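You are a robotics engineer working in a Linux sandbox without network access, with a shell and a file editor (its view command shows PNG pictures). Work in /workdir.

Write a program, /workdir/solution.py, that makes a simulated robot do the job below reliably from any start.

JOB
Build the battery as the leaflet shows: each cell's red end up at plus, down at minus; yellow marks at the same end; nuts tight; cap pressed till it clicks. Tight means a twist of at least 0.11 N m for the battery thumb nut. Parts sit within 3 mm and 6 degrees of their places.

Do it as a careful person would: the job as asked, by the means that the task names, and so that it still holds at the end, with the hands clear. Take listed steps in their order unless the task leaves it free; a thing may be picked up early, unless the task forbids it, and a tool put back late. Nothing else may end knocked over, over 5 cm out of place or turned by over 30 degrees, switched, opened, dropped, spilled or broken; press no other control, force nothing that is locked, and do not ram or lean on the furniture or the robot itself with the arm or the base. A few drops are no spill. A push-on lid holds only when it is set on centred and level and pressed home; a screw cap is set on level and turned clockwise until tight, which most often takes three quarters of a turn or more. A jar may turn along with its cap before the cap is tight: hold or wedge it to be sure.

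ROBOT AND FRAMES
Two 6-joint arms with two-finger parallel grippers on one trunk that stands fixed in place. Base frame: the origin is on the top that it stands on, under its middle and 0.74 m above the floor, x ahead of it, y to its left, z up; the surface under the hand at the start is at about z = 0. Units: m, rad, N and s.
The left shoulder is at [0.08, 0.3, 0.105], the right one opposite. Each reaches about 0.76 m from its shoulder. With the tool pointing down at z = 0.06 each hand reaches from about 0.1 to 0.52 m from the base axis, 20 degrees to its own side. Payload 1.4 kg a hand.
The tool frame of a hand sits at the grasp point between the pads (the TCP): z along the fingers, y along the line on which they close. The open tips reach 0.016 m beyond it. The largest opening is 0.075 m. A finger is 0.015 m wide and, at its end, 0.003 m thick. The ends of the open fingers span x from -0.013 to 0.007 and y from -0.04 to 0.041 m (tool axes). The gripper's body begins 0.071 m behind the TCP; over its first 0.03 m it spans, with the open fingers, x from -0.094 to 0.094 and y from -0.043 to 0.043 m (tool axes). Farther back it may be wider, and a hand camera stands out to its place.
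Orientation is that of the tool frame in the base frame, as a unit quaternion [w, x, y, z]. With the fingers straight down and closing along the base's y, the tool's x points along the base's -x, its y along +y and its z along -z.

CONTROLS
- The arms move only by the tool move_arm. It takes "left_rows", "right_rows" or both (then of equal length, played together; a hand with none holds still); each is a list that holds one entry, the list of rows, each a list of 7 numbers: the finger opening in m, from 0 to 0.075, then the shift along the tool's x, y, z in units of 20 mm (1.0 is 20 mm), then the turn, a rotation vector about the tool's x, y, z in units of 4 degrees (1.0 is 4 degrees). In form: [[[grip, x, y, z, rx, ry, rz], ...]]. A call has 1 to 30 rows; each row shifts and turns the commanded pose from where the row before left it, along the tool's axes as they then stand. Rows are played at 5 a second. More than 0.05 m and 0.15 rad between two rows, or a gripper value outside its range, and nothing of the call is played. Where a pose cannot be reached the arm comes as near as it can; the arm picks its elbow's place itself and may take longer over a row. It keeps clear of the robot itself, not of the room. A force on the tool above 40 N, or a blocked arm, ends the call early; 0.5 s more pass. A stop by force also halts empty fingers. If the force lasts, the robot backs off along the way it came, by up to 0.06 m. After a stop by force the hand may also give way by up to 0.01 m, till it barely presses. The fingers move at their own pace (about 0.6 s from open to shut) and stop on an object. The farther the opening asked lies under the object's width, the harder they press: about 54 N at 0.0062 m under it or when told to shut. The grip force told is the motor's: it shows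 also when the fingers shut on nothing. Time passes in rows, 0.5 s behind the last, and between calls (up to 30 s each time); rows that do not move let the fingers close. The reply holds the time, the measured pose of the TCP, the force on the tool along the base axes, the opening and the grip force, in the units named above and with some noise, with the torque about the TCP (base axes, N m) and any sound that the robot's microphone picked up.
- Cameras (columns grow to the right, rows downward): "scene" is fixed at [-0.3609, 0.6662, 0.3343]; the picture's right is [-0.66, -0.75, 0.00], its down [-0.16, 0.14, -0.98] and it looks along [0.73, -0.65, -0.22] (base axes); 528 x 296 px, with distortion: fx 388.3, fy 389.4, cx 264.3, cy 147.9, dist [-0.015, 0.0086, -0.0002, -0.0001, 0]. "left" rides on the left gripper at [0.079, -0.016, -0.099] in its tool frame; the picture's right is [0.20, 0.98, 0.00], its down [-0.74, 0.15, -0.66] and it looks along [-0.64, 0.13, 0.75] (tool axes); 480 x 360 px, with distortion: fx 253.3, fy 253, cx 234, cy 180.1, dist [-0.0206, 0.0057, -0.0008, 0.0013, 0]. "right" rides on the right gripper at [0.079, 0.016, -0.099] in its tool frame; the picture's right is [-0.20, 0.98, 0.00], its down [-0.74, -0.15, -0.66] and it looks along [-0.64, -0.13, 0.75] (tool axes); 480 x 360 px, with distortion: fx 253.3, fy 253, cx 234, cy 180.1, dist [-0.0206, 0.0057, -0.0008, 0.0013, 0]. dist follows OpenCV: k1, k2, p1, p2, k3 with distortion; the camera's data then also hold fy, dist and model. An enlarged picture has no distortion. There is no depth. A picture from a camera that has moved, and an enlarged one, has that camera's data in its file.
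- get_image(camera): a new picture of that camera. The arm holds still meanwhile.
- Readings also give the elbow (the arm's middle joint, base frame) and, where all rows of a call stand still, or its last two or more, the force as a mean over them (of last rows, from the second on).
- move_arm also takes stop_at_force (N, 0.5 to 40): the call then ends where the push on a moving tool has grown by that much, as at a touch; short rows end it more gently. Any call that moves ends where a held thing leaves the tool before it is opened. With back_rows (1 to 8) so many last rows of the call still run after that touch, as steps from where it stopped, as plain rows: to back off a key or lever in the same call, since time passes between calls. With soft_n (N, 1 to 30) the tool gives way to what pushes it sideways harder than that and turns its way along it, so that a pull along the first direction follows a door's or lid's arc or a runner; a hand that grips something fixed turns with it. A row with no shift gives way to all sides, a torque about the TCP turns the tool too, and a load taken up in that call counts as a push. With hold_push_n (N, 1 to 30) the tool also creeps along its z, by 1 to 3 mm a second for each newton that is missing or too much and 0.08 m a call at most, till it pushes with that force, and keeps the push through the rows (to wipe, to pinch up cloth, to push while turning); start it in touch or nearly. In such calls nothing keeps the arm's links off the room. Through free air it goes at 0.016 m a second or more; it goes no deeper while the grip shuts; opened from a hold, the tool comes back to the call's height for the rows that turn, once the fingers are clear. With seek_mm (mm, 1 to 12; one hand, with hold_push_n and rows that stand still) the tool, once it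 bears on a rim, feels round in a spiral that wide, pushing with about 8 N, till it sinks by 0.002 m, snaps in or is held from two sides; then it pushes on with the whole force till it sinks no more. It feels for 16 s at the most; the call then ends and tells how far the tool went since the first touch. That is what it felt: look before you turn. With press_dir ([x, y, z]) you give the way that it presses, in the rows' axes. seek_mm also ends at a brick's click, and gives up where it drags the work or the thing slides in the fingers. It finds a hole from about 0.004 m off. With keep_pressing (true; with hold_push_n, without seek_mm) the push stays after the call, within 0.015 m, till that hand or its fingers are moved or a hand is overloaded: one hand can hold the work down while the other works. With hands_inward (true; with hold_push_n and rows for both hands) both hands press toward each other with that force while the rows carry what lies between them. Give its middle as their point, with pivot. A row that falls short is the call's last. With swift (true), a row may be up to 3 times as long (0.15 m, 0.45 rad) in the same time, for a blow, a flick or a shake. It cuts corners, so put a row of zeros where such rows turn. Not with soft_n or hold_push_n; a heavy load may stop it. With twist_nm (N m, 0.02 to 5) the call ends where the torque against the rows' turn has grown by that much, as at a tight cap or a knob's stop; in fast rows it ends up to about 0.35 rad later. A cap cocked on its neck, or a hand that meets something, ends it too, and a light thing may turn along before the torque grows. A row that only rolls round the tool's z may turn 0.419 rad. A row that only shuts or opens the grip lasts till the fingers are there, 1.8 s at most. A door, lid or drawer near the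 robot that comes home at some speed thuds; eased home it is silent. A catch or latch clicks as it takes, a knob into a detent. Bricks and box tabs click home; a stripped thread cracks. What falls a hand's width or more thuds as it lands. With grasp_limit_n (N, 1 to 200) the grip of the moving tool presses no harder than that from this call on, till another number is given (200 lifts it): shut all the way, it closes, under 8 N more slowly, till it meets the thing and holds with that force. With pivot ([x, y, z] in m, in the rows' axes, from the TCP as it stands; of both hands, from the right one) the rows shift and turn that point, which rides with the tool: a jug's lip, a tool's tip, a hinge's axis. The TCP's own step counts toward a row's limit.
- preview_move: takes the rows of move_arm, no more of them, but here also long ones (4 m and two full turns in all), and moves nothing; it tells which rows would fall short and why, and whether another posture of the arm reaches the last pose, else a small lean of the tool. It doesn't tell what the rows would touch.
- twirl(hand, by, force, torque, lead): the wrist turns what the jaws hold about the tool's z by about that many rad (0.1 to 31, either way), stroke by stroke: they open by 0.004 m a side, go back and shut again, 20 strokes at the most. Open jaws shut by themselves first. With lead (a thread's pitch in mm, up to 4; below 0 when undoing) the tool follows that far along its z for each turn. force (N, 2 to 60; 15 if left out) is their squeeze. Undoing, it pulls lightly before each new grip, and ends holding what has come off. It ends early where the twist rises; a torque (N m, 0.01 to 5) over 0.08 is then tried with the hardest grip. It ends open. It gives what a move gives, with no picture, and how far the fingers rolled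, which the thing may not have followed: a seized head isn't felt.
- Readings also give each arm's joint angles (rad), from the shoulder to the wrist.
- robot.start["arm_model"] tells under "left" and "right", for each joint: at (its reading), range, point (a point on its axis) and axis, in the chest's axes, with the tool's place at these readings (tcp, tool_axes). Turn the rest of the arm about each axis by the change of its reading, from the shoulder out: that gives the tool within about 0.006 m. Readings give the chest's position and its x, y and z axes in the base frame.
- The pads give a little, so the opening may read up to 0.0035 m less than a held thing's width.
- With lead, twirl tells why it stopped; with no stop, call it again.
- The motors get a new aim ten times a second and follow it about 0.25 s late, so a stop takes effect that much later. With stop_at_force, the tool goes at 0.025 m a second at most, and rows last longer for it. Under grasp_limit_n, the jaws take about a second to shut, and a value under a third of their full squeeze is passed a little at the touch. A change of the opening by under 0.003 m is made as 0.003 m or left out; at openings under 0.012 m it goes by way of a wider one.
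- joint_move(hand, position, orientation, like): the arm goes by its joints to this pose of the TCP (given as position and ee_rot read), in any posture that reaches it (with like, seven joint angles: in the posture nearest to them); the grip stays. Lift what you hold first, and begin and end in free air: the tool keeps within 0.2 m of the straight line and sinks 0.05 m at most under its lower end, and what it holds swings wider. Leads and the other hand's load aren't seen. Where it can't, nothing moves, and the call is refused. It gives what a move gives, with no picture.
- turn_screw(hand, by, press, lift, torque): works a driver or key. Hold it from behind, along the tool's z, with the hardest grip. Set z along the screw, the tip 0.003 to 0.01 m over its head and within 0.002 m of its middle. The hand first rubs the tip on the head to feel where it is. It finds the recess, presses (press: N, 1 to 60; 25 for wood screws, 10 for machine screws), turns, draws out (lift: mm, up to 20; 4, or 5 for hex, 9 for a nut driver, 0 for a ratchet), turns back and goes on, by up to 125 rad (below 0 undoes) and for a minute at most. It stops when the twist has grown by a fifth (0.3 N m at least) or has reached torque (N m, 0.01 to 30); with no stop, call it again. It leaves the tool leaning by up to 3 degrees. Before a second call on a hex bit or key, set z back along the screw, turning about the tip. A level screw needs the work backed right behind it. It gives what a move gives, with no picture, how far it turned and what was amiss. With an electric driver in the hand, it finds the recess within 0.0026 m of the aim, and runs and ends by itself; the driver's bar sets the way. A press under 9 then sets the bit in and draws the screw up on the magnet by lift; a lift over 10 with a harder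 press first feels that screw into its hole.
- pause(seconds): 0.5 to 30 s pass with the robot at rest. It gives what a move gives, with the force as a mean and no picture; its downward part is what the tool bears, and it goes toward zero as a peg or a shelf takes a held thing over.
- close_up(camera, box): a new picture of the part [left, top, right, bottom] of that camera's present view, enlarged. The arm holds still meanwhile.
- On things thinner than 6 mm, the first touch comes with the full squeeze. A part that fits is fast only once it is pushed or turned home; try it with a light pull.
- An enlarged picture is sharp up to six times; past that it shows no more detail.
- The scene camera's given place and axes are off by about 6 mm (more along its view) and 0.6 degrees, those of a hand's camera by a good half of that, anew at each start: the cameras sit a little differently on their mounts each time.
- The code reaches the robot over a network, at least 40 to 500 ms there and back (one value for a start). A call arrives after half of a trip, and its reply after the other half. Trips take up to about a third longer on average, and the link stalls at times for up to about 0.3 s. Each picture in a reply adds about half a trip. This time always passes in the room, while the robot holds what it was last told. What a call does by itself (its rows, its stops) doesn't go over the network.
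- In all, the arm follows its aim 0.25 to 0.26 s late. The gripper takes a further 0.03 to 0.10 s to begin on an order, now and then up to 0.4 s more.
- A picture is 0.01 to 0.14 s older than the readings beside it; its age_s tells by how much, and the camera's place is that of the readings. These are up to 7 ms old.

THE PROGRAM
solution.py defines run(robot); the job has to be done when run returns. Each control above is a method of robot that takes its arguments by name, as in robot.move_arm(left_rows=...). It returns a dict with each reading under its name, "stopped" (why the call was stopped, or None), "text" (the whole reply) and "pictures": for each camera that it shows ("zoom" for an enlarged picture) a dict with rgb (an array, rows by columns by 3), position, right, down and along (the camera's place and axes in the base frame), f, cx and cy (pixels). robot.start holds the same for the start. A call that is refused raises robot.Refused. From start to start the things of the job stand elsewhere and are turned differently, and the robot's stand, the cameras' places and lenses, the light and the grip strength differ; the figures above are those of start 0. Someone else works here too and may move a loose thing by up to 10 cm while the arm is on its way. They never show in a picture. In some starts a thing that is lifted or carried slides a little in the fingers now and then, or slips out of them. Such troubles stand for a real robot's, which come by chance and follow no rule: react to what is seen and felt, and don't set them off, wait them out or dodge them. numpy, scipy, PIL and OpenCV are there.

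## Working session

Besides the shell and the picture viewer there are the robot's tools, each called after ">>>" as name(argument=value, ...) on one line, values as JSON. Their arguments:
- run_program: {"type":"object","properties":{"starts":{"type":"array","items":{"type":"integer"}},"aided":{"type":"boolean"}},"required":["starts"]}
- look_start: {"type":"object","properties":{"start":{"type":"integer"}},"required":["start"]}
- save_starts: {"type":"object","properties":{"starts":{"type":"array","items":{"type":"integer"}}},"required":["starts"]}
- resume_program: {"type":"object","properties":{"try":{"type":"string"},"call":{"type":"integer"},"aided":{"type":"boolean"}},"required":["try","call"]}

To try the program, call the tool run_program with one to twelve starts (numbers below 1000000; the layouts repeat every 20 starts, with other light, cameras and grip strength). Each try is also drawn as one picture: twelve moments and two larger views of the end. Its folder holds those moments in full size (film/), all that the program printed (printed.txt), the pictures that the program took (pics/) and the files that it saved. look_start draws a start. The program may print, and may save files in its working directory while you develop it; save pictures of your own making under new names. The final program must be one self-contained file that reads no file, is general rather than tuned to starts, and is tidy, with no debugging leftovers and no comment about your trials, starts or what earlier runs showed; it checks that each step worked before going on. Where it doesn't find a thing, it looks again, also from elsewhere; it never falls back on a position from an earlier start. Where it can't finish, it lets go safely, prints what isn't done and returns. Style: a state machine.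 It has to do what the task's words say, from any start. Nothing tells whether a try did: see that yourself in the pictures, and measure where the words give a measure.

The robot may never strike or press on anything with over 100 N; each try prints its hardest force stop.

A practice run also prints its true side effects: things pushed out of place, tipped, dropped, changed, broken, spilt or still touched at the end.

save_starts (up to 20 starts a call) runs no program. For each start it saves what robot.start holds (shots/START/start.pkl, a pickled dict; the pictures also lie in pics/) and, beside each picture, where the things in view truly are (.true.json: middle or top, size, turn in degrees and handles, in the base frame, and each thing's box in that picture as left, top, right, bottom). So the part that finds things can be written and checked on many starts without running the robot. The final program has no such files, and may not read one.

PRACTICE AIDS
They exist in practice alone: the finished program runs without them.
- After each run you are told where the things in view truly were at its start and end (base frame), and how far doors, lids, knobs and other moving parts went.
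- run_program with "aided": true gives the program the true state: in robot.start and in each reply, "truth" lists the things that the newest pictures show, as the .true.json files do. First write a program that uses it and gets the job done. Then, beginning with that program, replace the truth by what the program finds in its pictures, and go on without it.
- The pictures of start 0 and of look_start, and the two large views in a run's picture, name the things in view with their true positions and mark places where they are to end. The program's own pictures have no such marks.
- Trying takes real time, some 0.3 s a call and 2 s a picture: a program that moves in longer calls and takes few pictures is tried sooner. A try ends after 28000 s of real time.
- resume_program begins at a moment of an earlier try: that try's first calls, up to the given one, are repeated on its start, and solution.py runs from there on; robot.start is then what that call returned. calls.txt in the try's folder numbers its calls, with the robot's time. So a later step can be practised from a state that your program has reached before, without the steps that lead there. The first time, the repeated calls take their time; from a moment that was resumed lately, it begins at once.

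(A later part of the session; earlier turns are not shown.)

View /workdir/tmp/scene0.png

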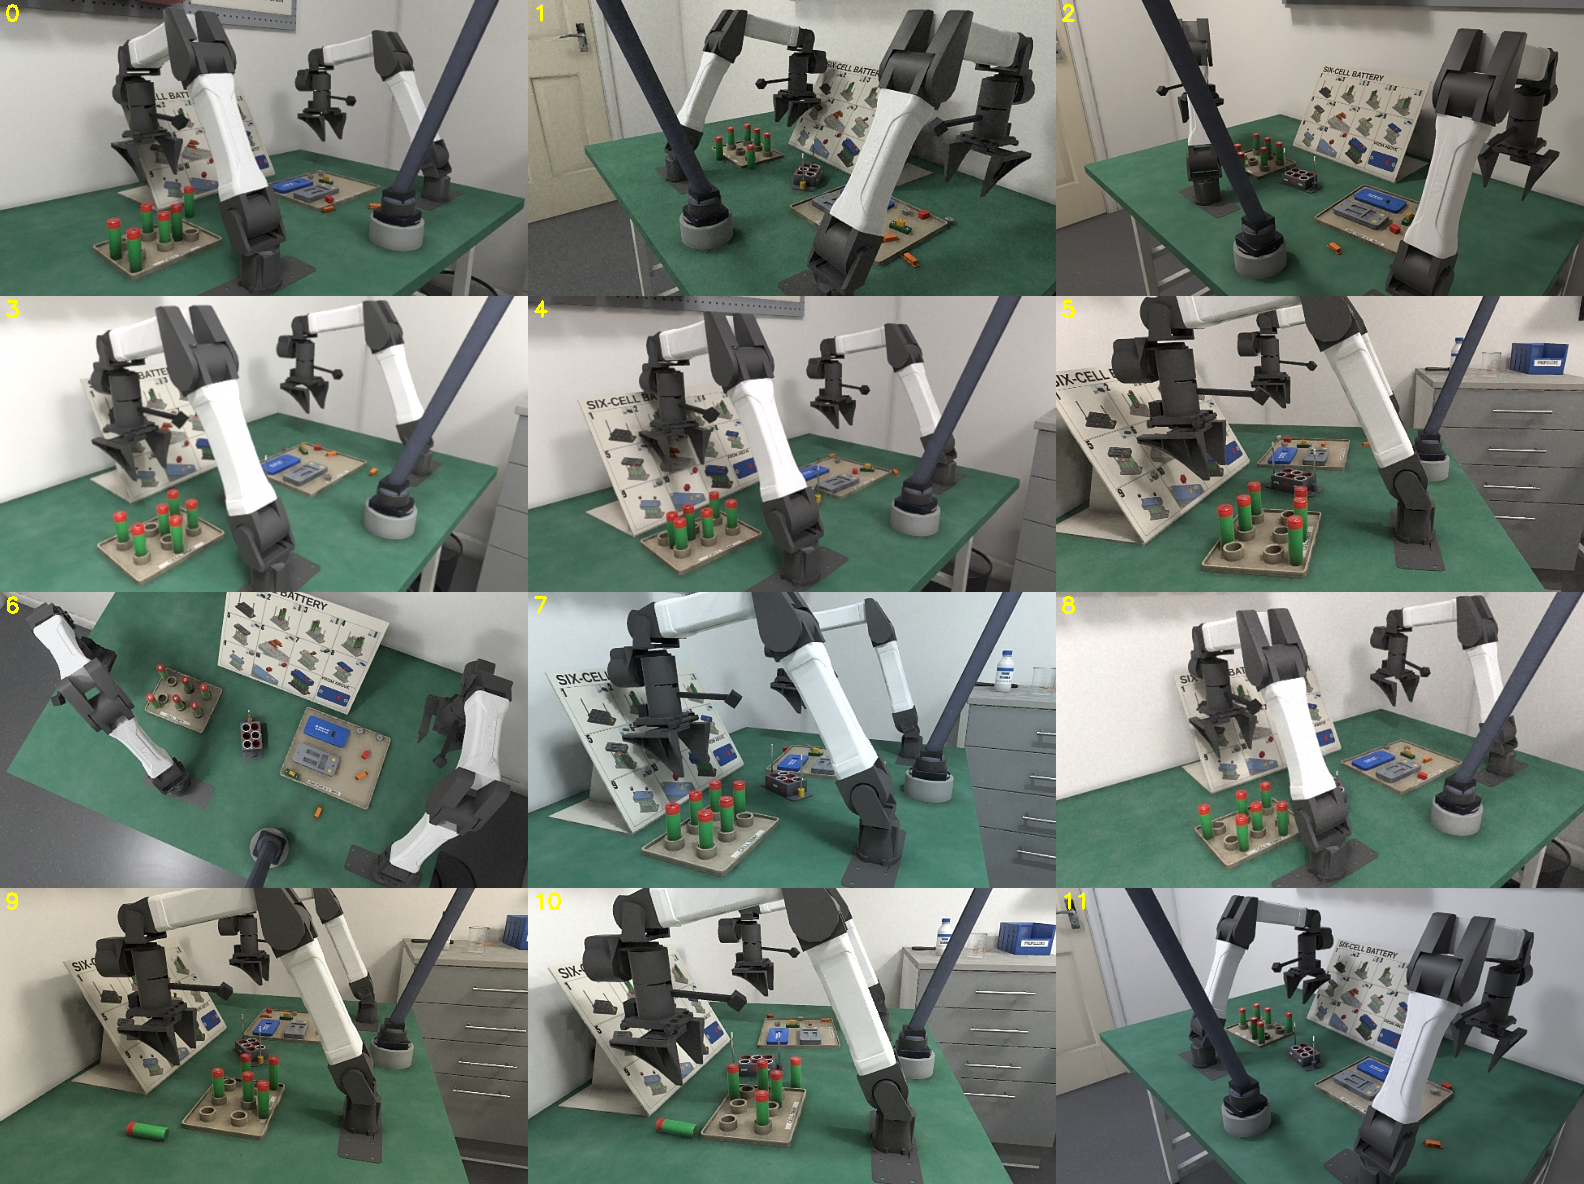

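View /workdir/tmp/scene1.png

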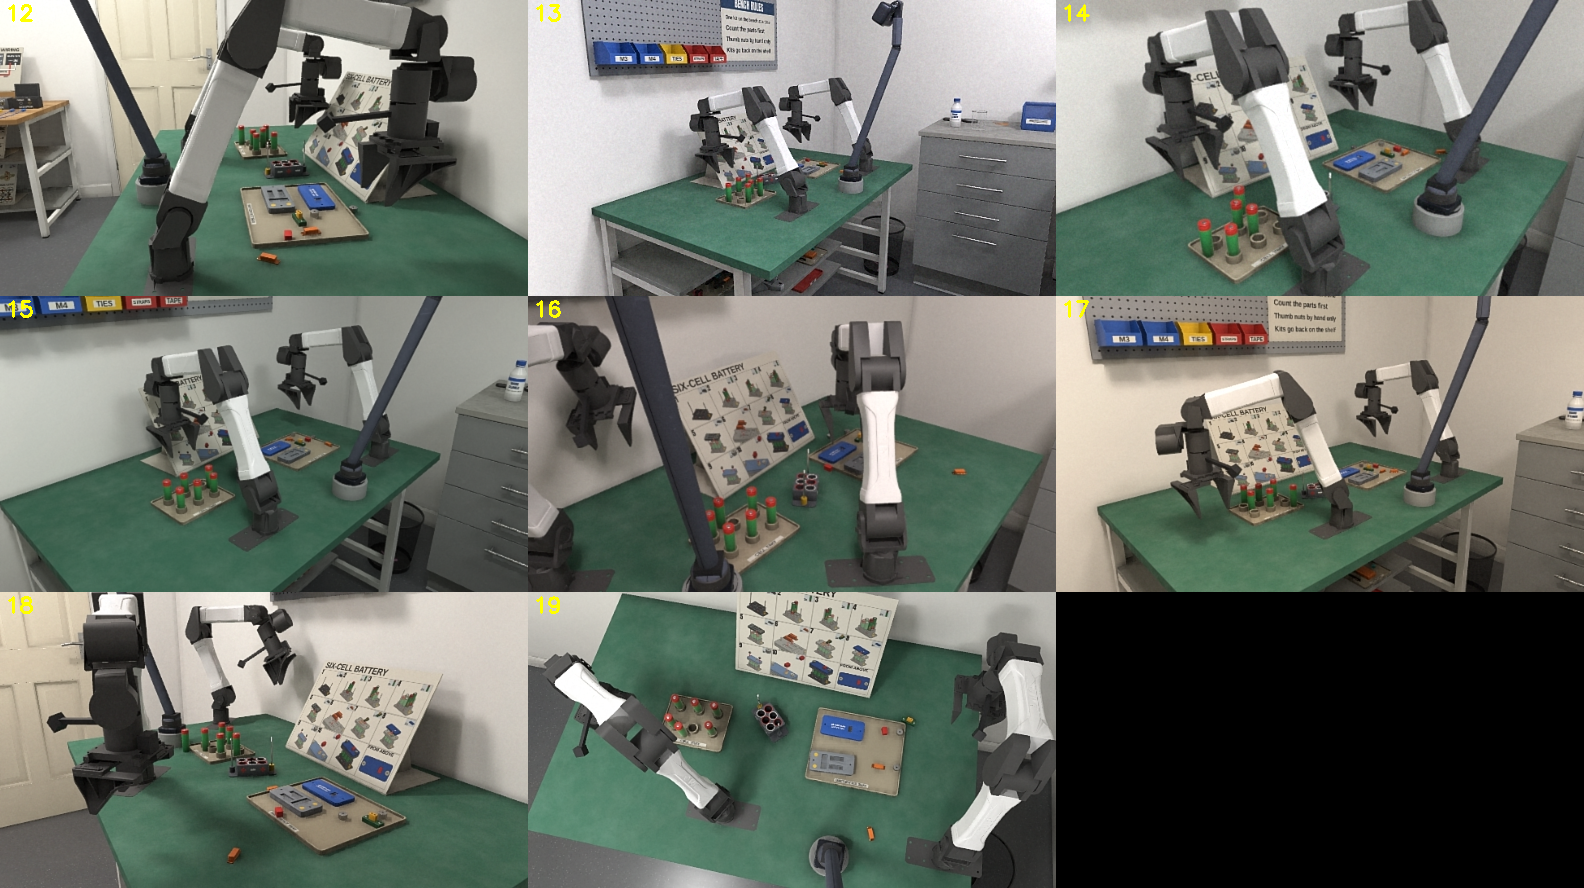

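```bash
cd /workdir; sed -n '130,400p' tmp/truth.txt | sed 's/battery //; s/\[0.124, 0.058, 0.096\]//; s/  */ /g' | tr -d '[],' | awk '/^---/{printf "\n%s\n",$0;next}{printf "%s;",$0}'
```

```text
 dust cap 0.42 -0.203 0.007 -166.0 ; round cell 0.298 0.349 0.039 -92.0 ; round cell 0.3 0.407 0.039 -92.0 ; round cell 0.316 0.275 0.039 166.0 ; round cell 0.356 0.29 0.039 -92.0 ; round cell 0.358 0.348 0.039 -92.0 ; round cell 0.36 0.405 0.039 -92.0 ; terminal block 0.316 -0.178 0.015 -84.0 ; top holder 0.256 -0.086 0.011 -84.0 ;
--- 8 -0.3682 0.656 0.4734 0.3976 0.2965 0.1225 0.3988 -0.2969 0.1264 -0.0 -0.0001 0.105 253.3
 cover 0.312 -0.08 0.009 -90.0 ; leaflet 0.535 0.137 0.133 -90.0 ; thumb nut 0.303 -0.213 0.01 99.0 ; thumb nut 0.35 -0.175 0.01 71.0 ; cell cradle 0.247 0.135 0.048 155.0 ; cell tray 0.244 0.345 0.01 -90.0 ; dust cap 0.163 -0.103 0.011 98.0 ; link bar 0.218 -0.198 0.009 -90.0 ; round cell 0.192 0.305 0.039 133.0 ; round cell 0.2 0.389 0.039 -12.0 ; round cell 0.222 0.345 0.039 -90.0 ; round cell 0.276 0.427 0.04 127.0 1 ; round cell 0.282 0.287 0.039 -90.0 ; round cell 0.282 0.345 0.039 -90.0 ; terminal block 0.272 -0.178 0.015 -90.0 ; top holder 0.222 -0.08 0.011 -90.0 ;
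--- 9 0.0778 0.9227 0.4052 0.3974 0.2965 0.1099 0.3975 -0.2966 0.1181 -0.0001 -0.0001 0.1051 253.3
 cover 0.346 -0.136 0.009 -89.0 ; kit tray 0.289 -0.187 0.005 -89.0 ; leaflet 0.572 0.087 0.133 -93.0 ; thumb nut 0.29 -0.282 0.01 160.0 ; cell cradle 0.336 0.059 0.048 131.0 ; cell tray 0.294 0.295 0.01 -90.0 ; dust cap 0.379 -0.293 0.011 -151.0 ; link bar 0.376 -0.24 0.009 3.0 ; round cell 0.235 0.323 0.039 120.0 ; round cell 0.242 0.214 0.039 -175.0 ; round cell 0.272 0.295 0.039 -90.0 ; round cell 0.301 0.216 0.039 -41.0 ; round cell 0.332 0.295 0.039 -90.0 ; round cell 0.411 0.426 0.011 90.0 90 ; terminal block 0.308 -0.235 0.015 -89.0 ; top holder 0.256 -0.138 0.011 -89.0 ;
--- 10 0.1293 0.8496 0.3653 0.3963 0.2969 0.1103 0.3969 -0.2969 0.1185 -0.0001 0.0 0.105 253.3
 cover 0.343 -0.172 0.009 -81.0 ; kit tray 0.293 -0.231 0.005 -81.0 ; thumb nut 0.305 -0.346 0.01 38.0 ; thumb nut 0.367 -0.277 0.01 158.0 ; cell cradle 0.344 0.064 0.048 10.0 ; cell tray 0.294 0.245 0.01 -90.0 ; dust cap 0.411 -0.37 0.007 -136.0 ; link bar 0.223 -0.347 0.009 -171.0 ; round cell 0.243 0.138 0.035 -53.0 ; round cell 0.266 0.219 0.039 -142.0 ; round cell 0.272 0.303 0.039 -90.0 ; round cell 0.303 0.173 0.039 30.0 ; round cell 0.354 0.202 0.039 130.0 ; round cell 0.412 0.328 0.01 82.0 90 ; terminal block 0.319 -0.275 0.015 -81.0 ; top holder 0.254 -0.186 0.011 -81.0 ;
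--- 11 -0.3182 -0.5452 0.486  0.3974 0.2963 0.115 0.3953 -0.2967 0.1231 -0.0 -0.0001 0.105 253.3
 cover 0.362 -0.08 0.009 -90.0 ; kit tray 0.304 -0.13 0.005 -90.0 ; leaflet 0.565 0.124 0.133 -93.0 ; thumb nut 0.371 -0.167 0.01 1.0 ; thumb nut 0.38 -0.226 0.01 -90.0 ; cell cradle 0.271 0.119 0.048 78.0 ; cell tray 0.291 0.362 0.01 -87.0 ; dust cap 0.426 -0.235 0.007 -5.0 ; link bar 0.22 -0.316 0.005 123.0 ; round cell 0.242 0.283 0.039 31.0 ; round cell 0.247 0.325 0.039 51.0 ; round cell 0.266 0.418 0.039 -87.0 ; round cell 0.326 0.421 0.039 -87.0 ; round cell 0.329 0.364 0.039 -87.0 ; round cell 0.353 0.284 0.039 -170.0 ; top holder 0.272 -0.08 0.011 -90.0 ;
--- 12  0.1387 -0.7789 0.333  0.3972 0.297 0.1098 0.3971 -0.2968 0.1186 -0.0001 -0.0001 0.105 253.3
 cover 0.362 -0.08 0.009 -90.0 ; thumb nut 0.335 -0.165 0.01 -4.0 ; thumb nut 0.425 -0.152 0.006 72.0 ; cell cradle 0.332 0.101 0.048 -177.0 ; cell tray 0.29 0.349 0.01 -86.0 ; dust cap 0.262 -0.243 0.011 -10.0 ; link bar 0.217 -0.298 0.005 149.0 ; link bar 0.309 -0.23 0.009 5.0 ; round cell 0.235 0.415 0.039 -9.0 ; round cell 0.268 0.347 0.039 -85.0 ; round cell 0.273 0.29 0.039 -86.0 ; round cell 0.306 0.366 0.039 -117.0 ; round cell 0.323 0.409 0.039 -85.0 ; round cell 0.332 0.295 0.039 -86.0 ; terminal block 0.298 -0.182 0.015 6.0 ; top holder 0.272 -0.08 0.011 -90.0 ;
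--- 13 -0.62 1.3717 0.5006 0.3978 0.2964 0.107 0.3973 -0.2966 0.1176 0.0001 0.0 0.1049 253.3
 cover 0.362 -0.13 0.009 -90.0 ; kit tray 0.304 -0.18 0.005 -90.0 ; leaflet 0.539 0.062 0.133 -88.0 ; thumb nut 0.367 -0.235 0.01 29.0 ; thumb nut 0.411 -0.32 0.006 -119.0 ; cell cradle 0.34 0.096 0.048 69.0 ; cell tray 0.294 0.295 0.01 -90.0 ; dust cap 0.374 -0.287 0.011 -98.0 ; round cell 0.253 0.334 0.039 53.0 ; round cell 0.257 0.258 0.039 -27.0 ; round cell 0.272 0.295 0.039 -90.0 ; round cell 0.315 0.371 0.039 88.0 ; round cell 0.332 0.238 0.039 -90.0 ; round cell 0.332 0.295 0.039 -90.0 ; terminal block 0.267 -0.234 0.015 93.0 ; top holder 0.272 -0.13 0.011 -90.0 ;
--- 14 -0.2726 0.6833 0.4619 0.3975 0.2969 0.1096 0.3978 -0.2969 0.1174 -0.0002 0.0 0.105 253.3
 cover 0.306 -0.127 0.009 -94.0 ; kit tray 0.245 -0.172 0.005 -94.0 ; thumb nut 0.314 -0.274 0.01 -94.0 ; thumb nut 0.364 -0.202 0.006 163.0 ; cell cradle 0.248 0.118 0.048 -175.0 ; cell tray 0.244 0.295 0.01 -90.0 ; dust cap 0.256 -0.269 0.011 -94.0 ; link bar 0.154 -0.348 0.005 47.0 ; link bar 0.226 -0.265 0.009 88.0 ; round cell 0.222 0.353 0.039 -90.0 ; round cell 0.246 0.286 0.039 -2.0 ; round cell 0.269 0.376 0.039 -123.0 ; round cell 0.282 0.295 0.039 -90.0 ; round cell 0.33 0.251 0.035 -81.0 ; terminal block 0.259 -0.221 0.015 -94.0 ; top holder 0.217 -0.12 0.011 -94.0 ;
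--- 15 -0.4937 0.8944 0.573  0.3968 0.2968 0.1155 0.3974 -0.2965 0.1237 0.0001 -0.0001 0.1049 253.3
 cover 0.362 -0.08 0.009 -90.0 ; kit tray 0.304 -0.13 0.005 -90.0 ; thumb nut 0.396 -0.227 0.01 -123.0 ; cell cradle 0.306 0.128 0.048 137.0 ; cell tray 0.294 0.345 0.01 -90.0 ; dust cap 0.322 -0.226 0.011 -90.0 ; link bar 0.241 -0.246 0.009 167.0 ; link bar 0.378 -0.184 0.009 29.0 ; round cell 0.272 0.288 0.039 -90.0 ; round cell 0.272 0.345 0.039 -90.0 ; round cell 0.272 0.403 0.039 -90.0 ; round cell 0.319 0.265 0.039 -113.0 ; round cell 0.332 0.345 0.039 -90.0 ; round cell 0.332 0.403 0.039 -90.0 ; terminal block 0.322 -0.178 0.015 -90.0 ; top holder 0.272 -0.08 0.011 -90.0 ;
--- 16 -0.487 -0.1157 0.5523 0.3014 0.2423 0.1809 0.3971 -0.2966 0.118 0.0 0.0002 0.105 253.3
 cover 0.525 -0.296 0.009 -45.0 ; kit tray 0.519 -0.372 0.005 -45.0 ; thumb nut 0.637 -0.288 0.006 170.0 ; thumb nut 0.668 -0.349 0.006 92.0 ; cell cradle 0.332 -0.186 0.048 170.0 ; dust cap 0.44 -0.256 0.007 -45.0 ; link bar 0.396 -0.606 0.005 90.0 ; link bar 0.445 -0.424 0.009 -13.0 ; round cell 0.12 -0.018 0.039 -45.0 ; round cell 0.161 -0.059 0.039 -45.0 ; round cell 0.162 0.024 0.039 -45.0 ; round cell 0.201 -0.099 0.039 -45.0 ; round cell 0.208 0.011 0.039 -120.0 ; round cell 0.244 -0.057 0.039 -45.0 ; terminal block 0.609 -0.378 0.015 52.0 ; top holder 0.461 -0.359 0.011 -45.0 ;
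--- 17 -0.6498 1.0369 0.4984 0.1872 0.6292 0.1114 0.3952 -0.2968 0.1207 -0.0001 0.0001 0.1052 253.3
 cover 0.346 -0.017 0.009 -86.0 ; thumb nut 0.365 -0.132 0.01 143.0 ; thumb nut 0.387 -0.182 0.01 -130.0 ; cell cradle 0.27 0.195 0.048 -124.0 ; cell tray 0.294 0.395 0.01 -90.0 ; dust cap 0.315 -0.165 0.011 -86.0 ; link bar 0.228 -0.171 0.009 55.0 ; link bar 0.26 -0.14 0.009 -86.0 ; round cell 0.248 0.323 0.039 -49.0 ; round cell 0.272 0.395 0.039 -90.0 ; round cell 0.297 0.446 0.039 145.0 ; round cell 0.332 0.338 0.039 -90.0 ; round cell 0.332 0.395 0.039 -90.0 ; round cell 0.355 0.435 0.039 11.0 ; terminal block 0.312 -0.117 0.015 -86.0 ; top holder 0.256 -0.022 0.011 -86.0 ;
--- 18  0.5792 -1.1286 0.3797 0.2989 0.2428 0.1783 0.1888 -0.6281 0.1167 -0.0001 -0.0 0.1051 253.3
 cover 0.525 -0.296 0.009 -45.0 ; thumb nut 0.564 -0.407 0.01 -155.0 ; thumb nut 0.641 -0.386 0.01 -45.0 ; cell cradle 0.32 -0.192 0.048 20.0 ; cell tray 0.176 -0.043 0.01 -45.0 ; dust cap 0.438 -0.418 0.011 -156.0 ; link bar 0.392 -0.575 0.005 -94.0 ; link bar 0.398 -0.298 0.005 -139.0 ; round cell 0.075 -0.065 0.035 117.0 ; round cell 0.136 -0.055 0.039 -116.0 ; round cell 0.162 0.024 0.039 -45.0 ; round cell 0.201 -0.099 0.039 -45.0 ; round cell 0.203 -0.016 0.039 -45.0 ; round cell 0.245 -0.087 0.039 150.0 ; terminal block 0.621 -0.417 0.015 48.0 ; top holder 0.461 -0.359 0.011 -45.0 ;
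--- 19 -0.0657 0.0845 1.0656 0.1884 0.6291 0.109 0.3977 -0.2967 0.1185 -0.0002 0.0002 0.105 253.3
 cover 0.362 0.02 0.009 -90.0 ; thumb nut 0.274 -0.147 0.01 172.0 ; thumb nut 0.381 -0.144 0.01 -78.0 ; cell cradle 0.342 0.233 0.048 46.0 ; cell tray 0.294 0.445 0.01 -90.0 ; dust cap 0.377 -0.101 0.011 -74.0 ; link bar 0.081 -0.102 0.005 21.0 ; link bar 0.268 -0.098 0.009 -90.0 ; round cell 0.253 0.468 0.039 88.0 ; round cell 0.272 0.388 0.039 -90.0 ; round cell 0.272 0.503 0.039 -90.0 ; round cell 0.332 0.388 0.039 -90.0 ; round cell 0.332 0.445 0.039 -90.0 ; round cell 0.332 0.503 0.039 -90.0 ; terminal block 0.424 -0.168 0.011 -13.0 ; top holder 0.251 0.033 0.011 94.0 ;
```

```bash
cd /workdir; cat > solution.py <<'E'
import numpy as np, cv2
def run(robot):
    def z(name, box):
        r = robot.close_up(camera='scene', box=box)
        p = r['pictures']['zoom']
        print(name, p['rgb'].shape, {k:v for k,v in p.items() if k!='rgb'})
        cv2.imwrite(name+'.png', p['rgb'][:,:,::-1])
    z('leaf_all',[220,55,380,185])
    for i,(x,y) in enumerate([(245,60),(305,68),(235,95),(295,105),(225,125),(285,135)]):
        z(f'leaf_{i}',[x,y,x+75,y+50])
    z('cradle',[200,150,290,200])
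    z('kit',[260,180,370,250])
E
```

```text
(no output)
```

>>> run_program(starts=[2])

```text
start 2: the program ran to its end; ended at 2 s after 9 calls; force stops 0; side effects: none; picture: runs/003_start2/film.png
truly, at the start (base frame, m): cell cradle middle [0.284, 0.196, 0.048], turned 99.0 degrees; round cell middle [0.233, 0.413, 0.039], turned -27.0 degrees; round cell middle [0.332, 0.453, 0.039], turned -90.0 degrees; round cell middle [0.207, 0.36, 0.035], turned 134.0 degrees; round cell middle [0.332, 0.395, 0.039], turned -90.0 degrees; round cell middle [0.272, 0.338, 0.039], turned -90.0 degrees; round cell middle [0.332, 0.338, 0.039], turned -90.0 degrees; link bar middle [0.131, -0.076, 0.005], turned 81.0 degrees; top holder middle [0.264, -0.036, 0.011], turned -84.0 degrees; terminal block middle [0.324, -0.128, 0.015], turned -84.0 degrees; battery cover middle [0.353, -0.026, 0.009], turned -84.0 degrees; battery thumb nut middle [0.382, -0.122, 0.01], turned -84.0 degrees; battery thumb nut middle [0.387, -0.169, 0.01], turned -84.0 degrees; dust cap middle [0.268, -0.129, 0.011], turned -13.0 degrees; battery kit tray middle [0.301, -0.082, 0.005], turned -84.0 degrees; cell tray middle [0.294, 0.395, 0.01], turned -90.0 degrees
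truly, at the end (base frame, m): cell cradle middle [0.284, 0.196, 0.048], turned 99.0 degrees; round cell middle [0.233, 0.413, 0.039], turned -27.0 degrees; round cell middle [0.332, 0.453, 0.039], turned -90.0 degrees; round cell middle [0.207, 0.36, 0.035], turned 134.0 degrees; round cell middle [0.332, 0.395, 0.039], turned -90.0 degrees; round cell middle [0.272, 0.338, 0.039], turned -90.0 degrees; round cell middle [0.332, 0.338, 0.039], turned -90.0 degrees; link bar middle [0.131, -0.076, 0.005], turned 81.0 degrees; top holder middle [0.264, -0.036, 0.011], turned -84.0 degrees; terminal block middle [0.324, -0.128, 0.015], turned -84.0 degrees; battery cover middle [0.353, -0.026, 0.009], turned -84.0 degrees; battery thumb nut middle [0.382, -0.122, 0.01], turned -84.0 degrees; battery thumb nut middle [0.387, -0.169, 0.01], turned -84.0 degrees; dust cap middle [0.268, -0.129, 0.011], turned -13.0 degrees; battery kit tray middle [0.301, -0.082, 0.005], turned -84.0 degrees; cell tray middle [0.294, 0.395, 0.01], turned -90.0 degrees
leaf_all (296, 528, 3) {'position': array([-0.3662, -0.5195,  0.483 ]), 'right': array([ 0.6935, -0.7204,  0.    ]), 'down': array([-0.2646, -0.2547, -0.9301]), 'along': array([ 0.6701,  0.645 , -0.3673]), 'f': 885.7, 'cx': 182.3, 'cy': 211.6, 'age_s': 0.115}
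leaf_0 (296, 528, 3) {'position': array([-0.3662, -0.5195,  0.483 ]), 'right': array([ 0.6935, -0.7204,  0.    ]), 'down': array([-0.2646, -0.2547, -0.9301]), 'along': array([ 0.6701,  0.645 , -0.3673]), 'f': 2304.4, 'cx': 155.6, 'cy': 520.3, 'age_s': 0.098}
leaf_1 (296, 528, 3) {'position': array([-0.3662, -0.5195,  0.483 ]), 'right': array([ 0.6935, -0.7204,  0.    ]), 'down': array([-0.2646, -0.2547, -0.9301]), 'along': array([ 0.6701,  0.645 , -0.3673]), 'f': 2300.7, 'cx': -200.2, 'cy': 472.7, 'age_s': 0.115}
leaf_2 (296, 528, 3) {'position': array([-0.3662, -0.5195,  0.483 ]), 'right': array([ 0.6935, -0.7204,  0.    ]), 'down': array([-0.2646, -0.2547, -0.9301]), 'along': array([ 0.6701,  0.645 , -0.3673]), 'f': 2308.2, 'cx': 215.0, 'cy': 313.5, 'age_s': 0.089}
leaf_3 (296, 528, 3) {'position': array([-0.3662, -0.5195,  0.483 ]), 'right': array([ 0.6935, -0.7204,  0.    ]), 'down': array([-0.2646, -0.2547, -0.9301]), 'along': array([ 0.6701,  0.645 , -0.3673]), 'f': 2304.4, 'cx': -141.3, 'cy': 254.1, 'age_s': 0.086}
leaf_4 (296, 528, 3) {'position': array([-0.3662, -0.5195,  0.483 ]), 'right': array([ 0.6935, -0.7204,  0.    ]), 'down': array([-0.2646, -0.2547, -0.9301]), 'along': array([ 0.6701,  0.645 , -0.3673]), 'f': 2308.2, 'cx': 274.5, 'cy': 135.4, 'age_s': 0.092}
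leaf_5 (296, 528, 3) {'position': array([-0.3662, -0.5195,  0.483 ]), 'right': array([ 0.6935, -0.7204,  0.    ]), 'down': array([-0.2646, -0.2547, -0.9301]), 'along': array([ 0.6701,  0.645 , -0.3673]), 'f': 2304.4, 'cx': -81.8, 'cy': 76.3, 'age_s': 0.099}
cradle (296, 528, 3) {'position': array([-0.3662, -0.5195,  0.483 ]), 'right': array([ 0.6935, -0.7204,  0.    ]), 'down': array([-0.2646, -0.2547, -0.9301]), 'along': array([ 0.6701,  0.645 , -0.3673]), 'f': 2276.8, 'cx': 377.1, 'cy': -10.7, 'age_s': 0.106}
kit (296, 528, 3) {'position': array([-0.3662, -0.5195,  0.483 ]), 'right': array([ 0.6935, -0.7204,  0.    ]), 'down': array([-0.2646, -0.2547, -0.9301]), 'along': array([ 0.6701,  0.645 , -0.3673]), 'f': 1642.6, 'cx': 49.0, 'cy': -135.5, 'age_s': 0.103}
```

```bash
cd /workdir; ls runs/003_start2 runs/003_start2/*/ | head -60; cat > tmp/m.py <<'E'
import sys, cv2, numpy as np
# usage: m.py out cols scale files...
out,cols,sc=sys.argv[1],int(sys.argv[2]),float(sys.argv[3])
ims=[]
for f in sys.argv[4:]:
    im=cv2.imread(f)
    im=cv2.resize(im,None,fx=sc,fy=sc,interpolation=cv2.INTER_AREA if sc<1 else cv2.INTER_CUBIC)
    cv2.putText(im,f.split('/')[-1][:-4],(3,12),0,0.45,(0,255,255),1)
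    ims.append(im)
h=max(i.shape[0] for i in ims); w=max(i.shape[1] for i in ims)
ims=[cv2.copyMakeBorder(i,0,h-i.shape[0],0,w-i.shape[1],0) for i in ims]
while len(ims)%cols: ims.append(np.zeros_like(ims[0]))
cv2.imwrite(out,np.vstack([np.hstack(ims[r:r+cols]) for r in range(0,len(ims),cols)]))
E
d=runs/003_start2; python3 tmp/m.py tmp/a.png 2 1.4 $d/leaf_[0-5].png $d/cradle.png $d/kit.png
```

```text
runs/003_start2:
calls.txt
cradle.png
film
film.png
kit.png
leaf_0.png
leaf_1.png
leaf_2.png
leaf_3.png
leaf_4.png
leaf_5.png
leaf_all.png
pics
printed.txt
solution.py

runs/003_start2/film/:
00_0s.png
01_0s.png
02_0s.png
03_0s.png
04_0s.png
05_0s.png
06_2s.png
07_2s.png
08_2s.png
09_2s.png
10_2s.png
11_2s.png

runs/003_start2/pics/:
000_left.json
000_left.png
000_right.json
000_right.png
000_scene.json
000_scene.png
001_zoom.json
001_zoom.png
002_zoom.json
002_zoom.png
003_zoom.json
003_zoom.png
004_zoom.json
004_zoom.png
005_zoom.json
005_zoom.png
006_zoom.json
006_zoom.png
007_zoom.json
007_zoom.png
008_zoom.json
008_zoom.png
009_zoom.json
009_zoom.png
```

View /workdir/tmp/a.png

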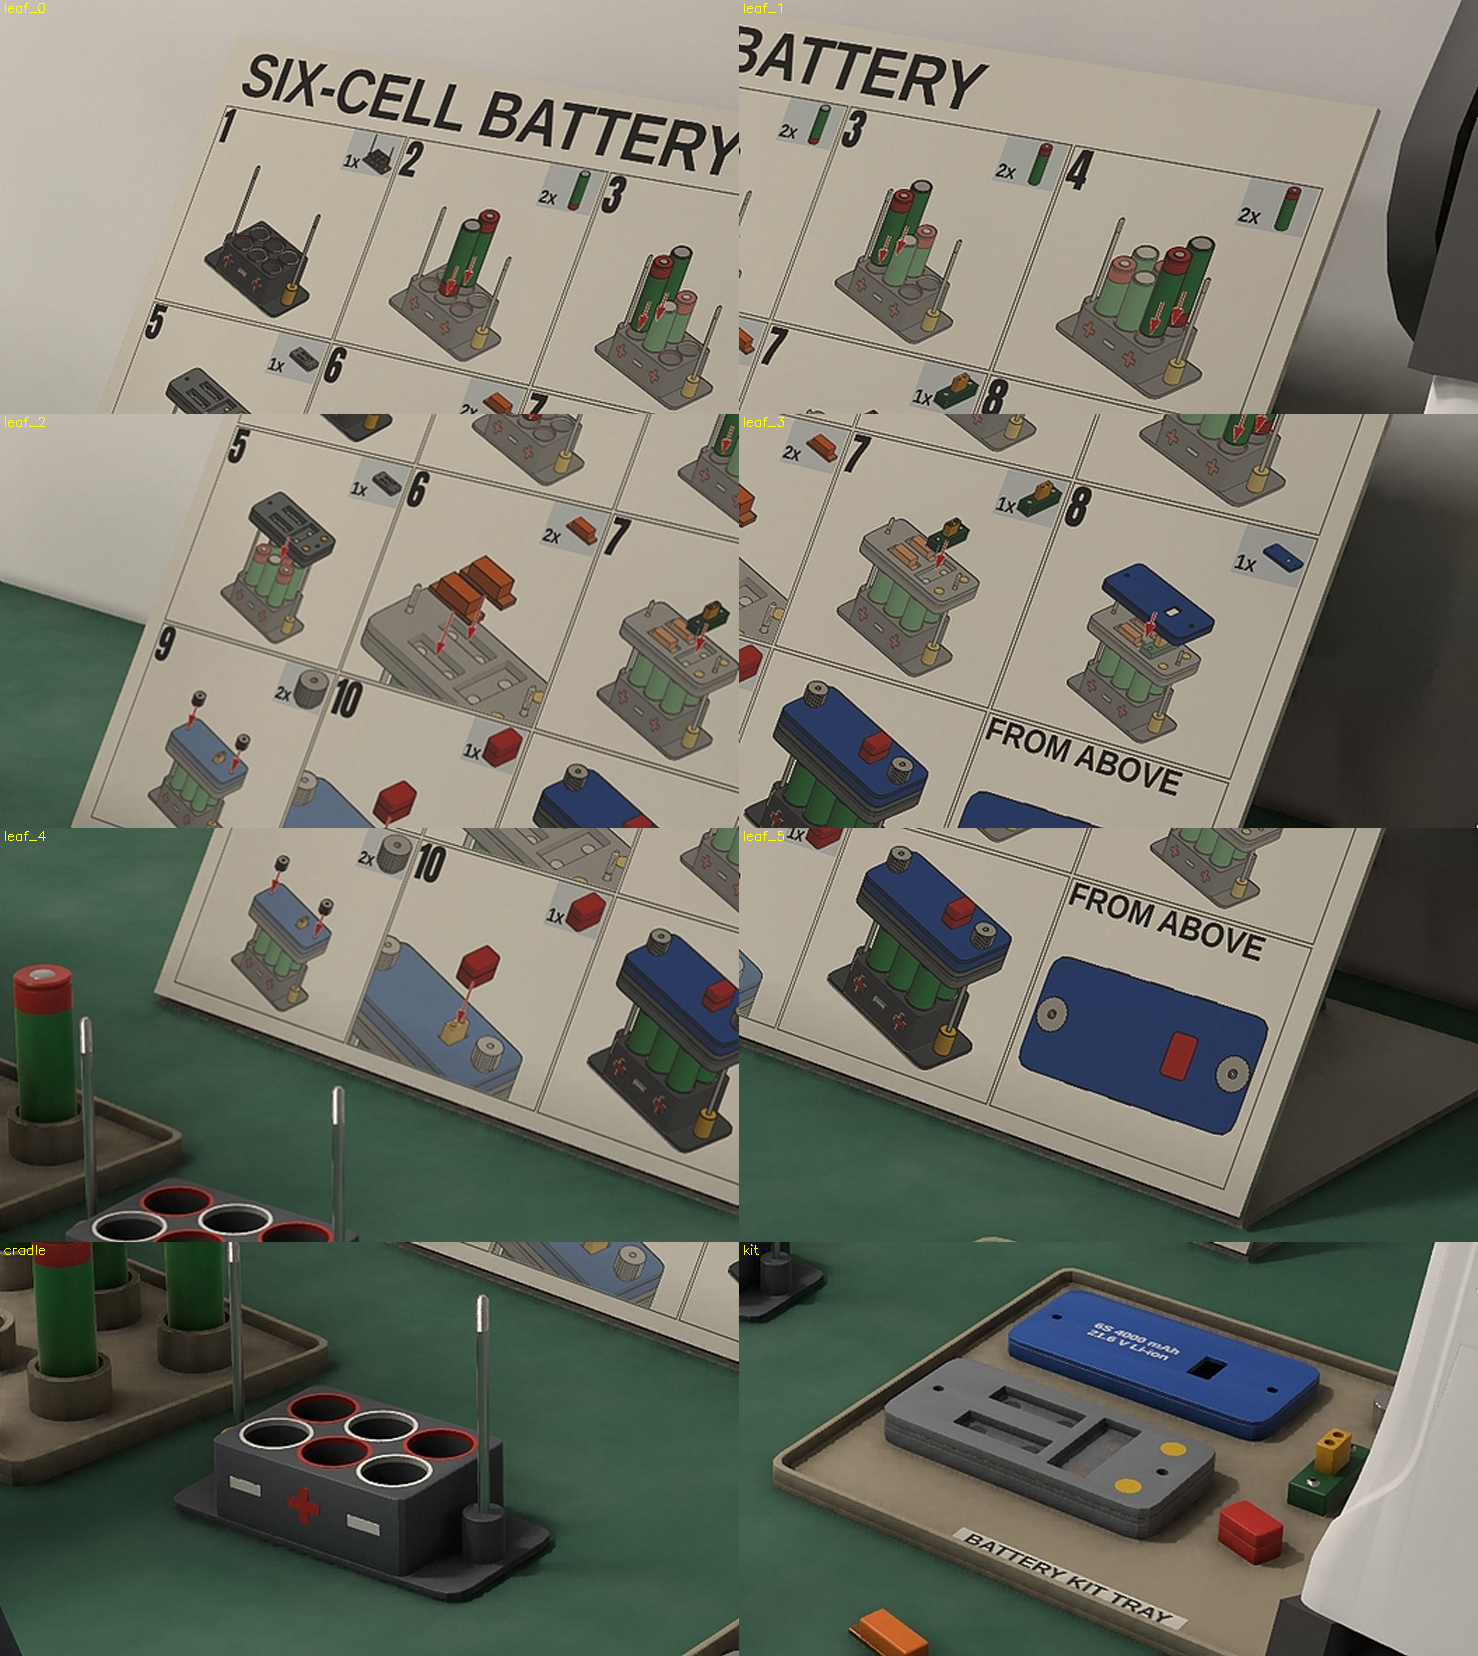

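```bash
mkdir -p /workdir/dev; cd /workdir
cat > dev/base.py <<'E'
import numpy as np, cv2, pickle, math
from scipy.spatial.transform import Rotation as Rot
def rv(v): return Rot.from_rotvec(v).as_matrix()
def logr(R): return Rot.from_matrix(R).as_rotvec()
def T(R=np.eye(3),p=(0,0,0)):
    M=np.eye(4); M[:3,:3]=R; M[:3,3]=p; return M
def inv(M): return T(M[:3,:3].T,-M[:3,:3].T@M[:3,3])
def q2R(q): return Rot.from_quat([q[1],q[2],q[3],q[0]]).as_matrix()
def R2q(R):
    x,y,z,w=Rot.from_matrix(R).as_quat(); return [float(w),float(x),float(y),float(z)]
def Rz(a): return rv([0,0,a])
DOWN=np.diag([-1.,1,-1])
def pose(r,h): return T(q2R(r[h+'_ee_rot']),r[h+'_position'])
def campose(p): 
    R=np.c_[p['right'],p['down'],p['along']]; u,_,v=np.linalg.svd(R)
    return T(u@v,p['position'])
IDX=[0,1,3,4,5,6]
class Kin:
    def __init__(s,start,h):
        m=start['arm_model'][h]; c=np.array(start['chest position'])
        s.q0=np.array(m['at'])[IDX]; s.lim=np.array(m['range'])[IDX]
        s.pt=np.array(m['point'])[IDX]+c; ax=np.array(m['axis'])[IDX]; s.ax=ax/np.linalg.norm(ax,axis=1)[:,None]
        u,_,v=np.linalg.svd(np.array(m['tool_axes']).T)
        s.M=T(u@v,np.array(m['tcp'])+c)
    def fk(s,q,full=False):
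        M=np.eye(4); P=[];A=[]
        for i in range(6):
            P.append(M[:3,:3]@s.pt[i]+M[:3,3]); A.append(M[:3,:3]@s.ax[i])
            R=cv2.Rodrigues(s.ax[i]*(q[i]-s.q0[i]))[0]; M=M@T(R,s.pt[i]-R@s.pt[i])
        M=M@s.M
        if full:
            P=np.array(P);A=np.array(A)
            return M,np.r_[np.cross(A,M[:3,3]-P).T,A.T],P
        return M
    def ik(s,M,q=None):
        q=s.q0.copy() if q is None else np.array(q,float)
        for _ in range(80):
            F,J,_=s.fk(q,True); e=np.r_[M[:3,3]-F[:3,3],0.2*logr(M[:3,:3]@F[:3,:3].T)]
            if np.linalg.norm(e)<1e-5: break
            J[3:]*=0.2
            d=J.T@np.linalg.solve(J@J.T+1e-4*np.eye(6),e); d*=min(1,0.4/np.abs(d).max())
            q=np.clip(q+d,s.lim[:,0],s.lim[:,1])
        return q,np.linalg.norm(e)
class Rec:
    """records every call"""
    def __init__(s,robot): s.r=robot; s.log=[('start',{},s.slim(robot.start))]; s.start=robot.start; s.Refused=robot.Refused; s.last=robot.start
    def slim(s,r): return r
    def __getattr__(s,n):
        def f(**k):
            r=getattr(s.r,n)(**k); s.log.append((n,k,r))
            if 'left_position' in r: s.last=r
            return r
        return f
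    def save(s): pickle.dump(s.log,open('log.pkl','wb'))
def rows_to(A,B,grip,step=0.02,ang=0.1):
    D=inv(A)@B; w=logr(D[:3,:3]); n=int(max(1,math.ceil(np.linalg.norm(D[:3,3])/step),math.ceil(np.linalg.norm(w)/ang)))
    R=rv(w/n); out=[]; C=np.eye(3)
    for i in range(n):
        out.append([float(grip)]+[float(x) for x in np.r_[C.T@D[:3,3]/n/0.02,w/n/np.radians(4)]]); C=C@R
    return out
E
cat > tmp/t1.py <<'E'
import sys; sys.path.insert(0,'dev')
from base import *
np.set_printoptions(precision=4,suppress=True,linewidth=160)
s=pickle.load(open('shots/0/start.pkl','rb'))
k=Kin(s,'left')
for i in (0,1,2,16,17):
    s2=pickle.load(open(f'shots/{i}/start.pkl','rb'))
    q=np.array(s2['left_joint angles'])[IDX]
    D=inv(k.fk(q))@pose(s2,'left'); print(i,q,D[:3,3],logr(D[:3,:3]))
    print((inv(pose(s2,'left'))@campose(s2['pictures']['left']))[:3].ravel())
M,J,P=k.fk(np.array([0,0,0,0,np.pi/2,0]),True); print(M,P,J[3:].T)
M,J,P=k.fk(np.array([0,0,np.pi/2,0,np.pi/2,0]),True); print(M,P,J[3:].T)
# reach map tool down
for z in (0.02,0.1,0.15,0.2,0.25,0.3):
    print(z,[ (r,round(k.ik(T(DOWN,[0.06+r,0.3,z]))[1]*1000)) for r in np.round(np.arange(0.05,0.6,0.05),2).tolist()])
E
python3 tmp/t1.py
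```

```text
0 [0.007 0.45  1.337 1.377 1.566 0.009] [ 0.0001 -0.0002  0.0002] [-0.0006 -0.0005  0.    ]
[ 0.2014 -0.7376 -0.6445  0.0783  0.9795  0.1534  0.1305 -0.0158  0.0026 -0.6575  0.7534 -0.0998]
1 [0.007 0.449 1.367 1.349 1.567 0.007] [-0.0001 -0.0004 -0.0003] [ 0.0004 -0.0015  0.002 ]
[ 0.2036 -0.7395 -0.6417  0.0784  0.9791  0.1529  0.1344 -0.0166 -0.0012 -0.6556  0.7551 -0.0995]
2 [-1.075  0.374  1.412  1.34   1.583 -1.072] [ 0.0003  0.0001 -0.0002] [-0.0005  0.0007 -0.0009]
[ 0.2016 -0.7392 -0.6426  0.0787  0.9795  0.1515  0.1331 -0.0166 -0.001  -0.6563  0.7545 -0.0992]
16 [ 0.175 -0.37   1.939  1.066  1.531  0.185] [ 0.0002 -0.     -0.0001] [ 0.0003  0.0001 -0.0004]
[ 0.2033 -0.7378 -0.6437  0.0793  0.9791  0.1536  0.1331 -0.0162  0.0007 -0.6573  0.7536 -0.0998]
17 [-1.086  0.372  1.438  1.318  1.583 -1.082] [ 0.0002 -0.0002 -0.0002] [-0.0003 -0.0004  0.0001]
[ 0.2038 -0.7378 -0.6435  0.0794  0.979   0.1542  0.1333 -0.0166  0.0008 -0.6572  0.7537 -0.0995]
[[ 1.     -0.0001  0.      0.0642]
 [ 0.0001  1.      0.      0.3   ]
 [-0.     -0.      1.      0.8545]
 [ 0.      0.      0.      1.    ]] [[ 0.0601  0.3     0.0642]
 [ 0.0801  0.2999  0.1051]
 [ 0.0801  0.3     0.3692]
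 [ 0.0201  0.3     0.6142]
 [-0.0194  0.3     0.6882]
 [ 0.0201  0.2999  0.7235]] [[ 0.  0. -1.]
 [-0.  1.  0.]
 [-0.  1.  0.]
 [-0.  1. -0.]
 [-1. -0. -0.]
 [-0.  0. -1.]]
[[-0.     -0.0001  1.      0.5654]
 [ 0.      1.      0.0001  0.3   ]
 [-1.      0.     -0.      0.385 ]
 [ 0.      0.      0.      1.    ]] [[0.0601 0.3    0.0642]
 [0.0801 0.2999 0.1051]
 [0.0801 0.3    0.3692]
 [0.3251 0.3    0.4291]
 [0.3991 0.3    0.4686]
 [0.4344 0.3    0.4291]] [[ 0.  0. -1.]
 [-0.  1.  0.]
 [-0.  1.  0.]
 [-0.  1.  0.]
 [-0. -0.  1.]
 [-1. -0.  0.]]
0.02 [(0.05, 0), (0.1, 0), (0.15, 0), (0.2, 0), (0.25, 0), (0.3, 0), (0.35, 0), (0.4, 0), (0.45, 0), (0.5, 27), (0.55, 57)]
0.1 [(0.05, 0), (0.1, 0), (0.15, 0), (0.2, 0), (0.25, 0), (0.3, 0), (0.35, 0), (0.4, 0), (0.45, 89), (0.5, 62), (0.55, 72)]
0.15 [(0.05, 38), (0.1, 0), (0.15, 0), (0.2, 0), (0.25, 0), (0.3, 0), (0.35, 3), (0.4, 114), (0.45, 104), (0.5, 80), (0.55, 88)]
0.2 [(0.05, 101), (0.1, 62), (0.15, 38), (0.2, 27), (0.25, 30), (0.3, 49), (0.35, 168), (0.4, 151), (0.45, 117), (0.5, 98), (0.55, 106)]
0.25 [(0.05, 211), (0.1, 151), (0.15, 124), (0.2, 118), (0.25, 147), (0.3, 210), (0.35, 197), (0.4, 159), (0.45, 129), (0.5, 117), (0.55, 127)]
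0.3 [(0.05, 440), (0.1, 410), (0.15, 290), (0.2, 325), (0.25, 252), (0.3, 196), (0.35, 198), (0.4, 166), (0.45, 143), (0.5, 136), (0.55, 148)]
```

```bash
cd /workdir; cat > dev/e1.py <<'E'
def zoom_at(robot,cam,pic,P,w):
    C=inv(campose(pic)); p=C[:3,:3]@np.array(P)+C[:3,3]
    u=pic['f']*p[0]/p[2]+pic['cx']; v=pic['f']*p[1]/p[2]+pic['cy']
    H,W=pic['rgb'].shape[:2]; h=w*H/W
    u=np.clip(u,w/2,W-w/2); v=np.clip(v,h/2,H-h/2)
    return robot.close_up(camera=cam,box=[int(u-w/2),int(v-h/2),int(u+w/2),int(v+h/2)])
def run(robot):
    robot=Rec(robot)
    try:
        sc=robot.start['pictures']['scene']
        P=np.array([0.25,0.5,0.13])
        for yaw in (0,np.pi/2):
            for g in (0.075,0.0):
                R=Rz(yaw-0.0)@DOWN
                robot.joint_move(hand='left',position=P.tolist(),orientation=R2q(R))
                r=robot.move_arm(left_rows=[[[g,0,0,0,0,0,0]]*3])
                print(r['text'],list(r['pictures']))
                zoom_at(robot,'scene',sc,P+[0,0,0.05],300)
        r=robot.get_image(camera='left'); print(r['text'],list(r))
        r=robot.close_up(camera='left',box=[160,120,320,240]); print(r['text'],list(r))
        print(robot.preview_move(left_rows=[[[0,0,0,-10,0,0,0]]]))
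    finally: robot.save()
E
cat dev/base.py dev/e1.py > solution.py
```

```text
(no output)
```

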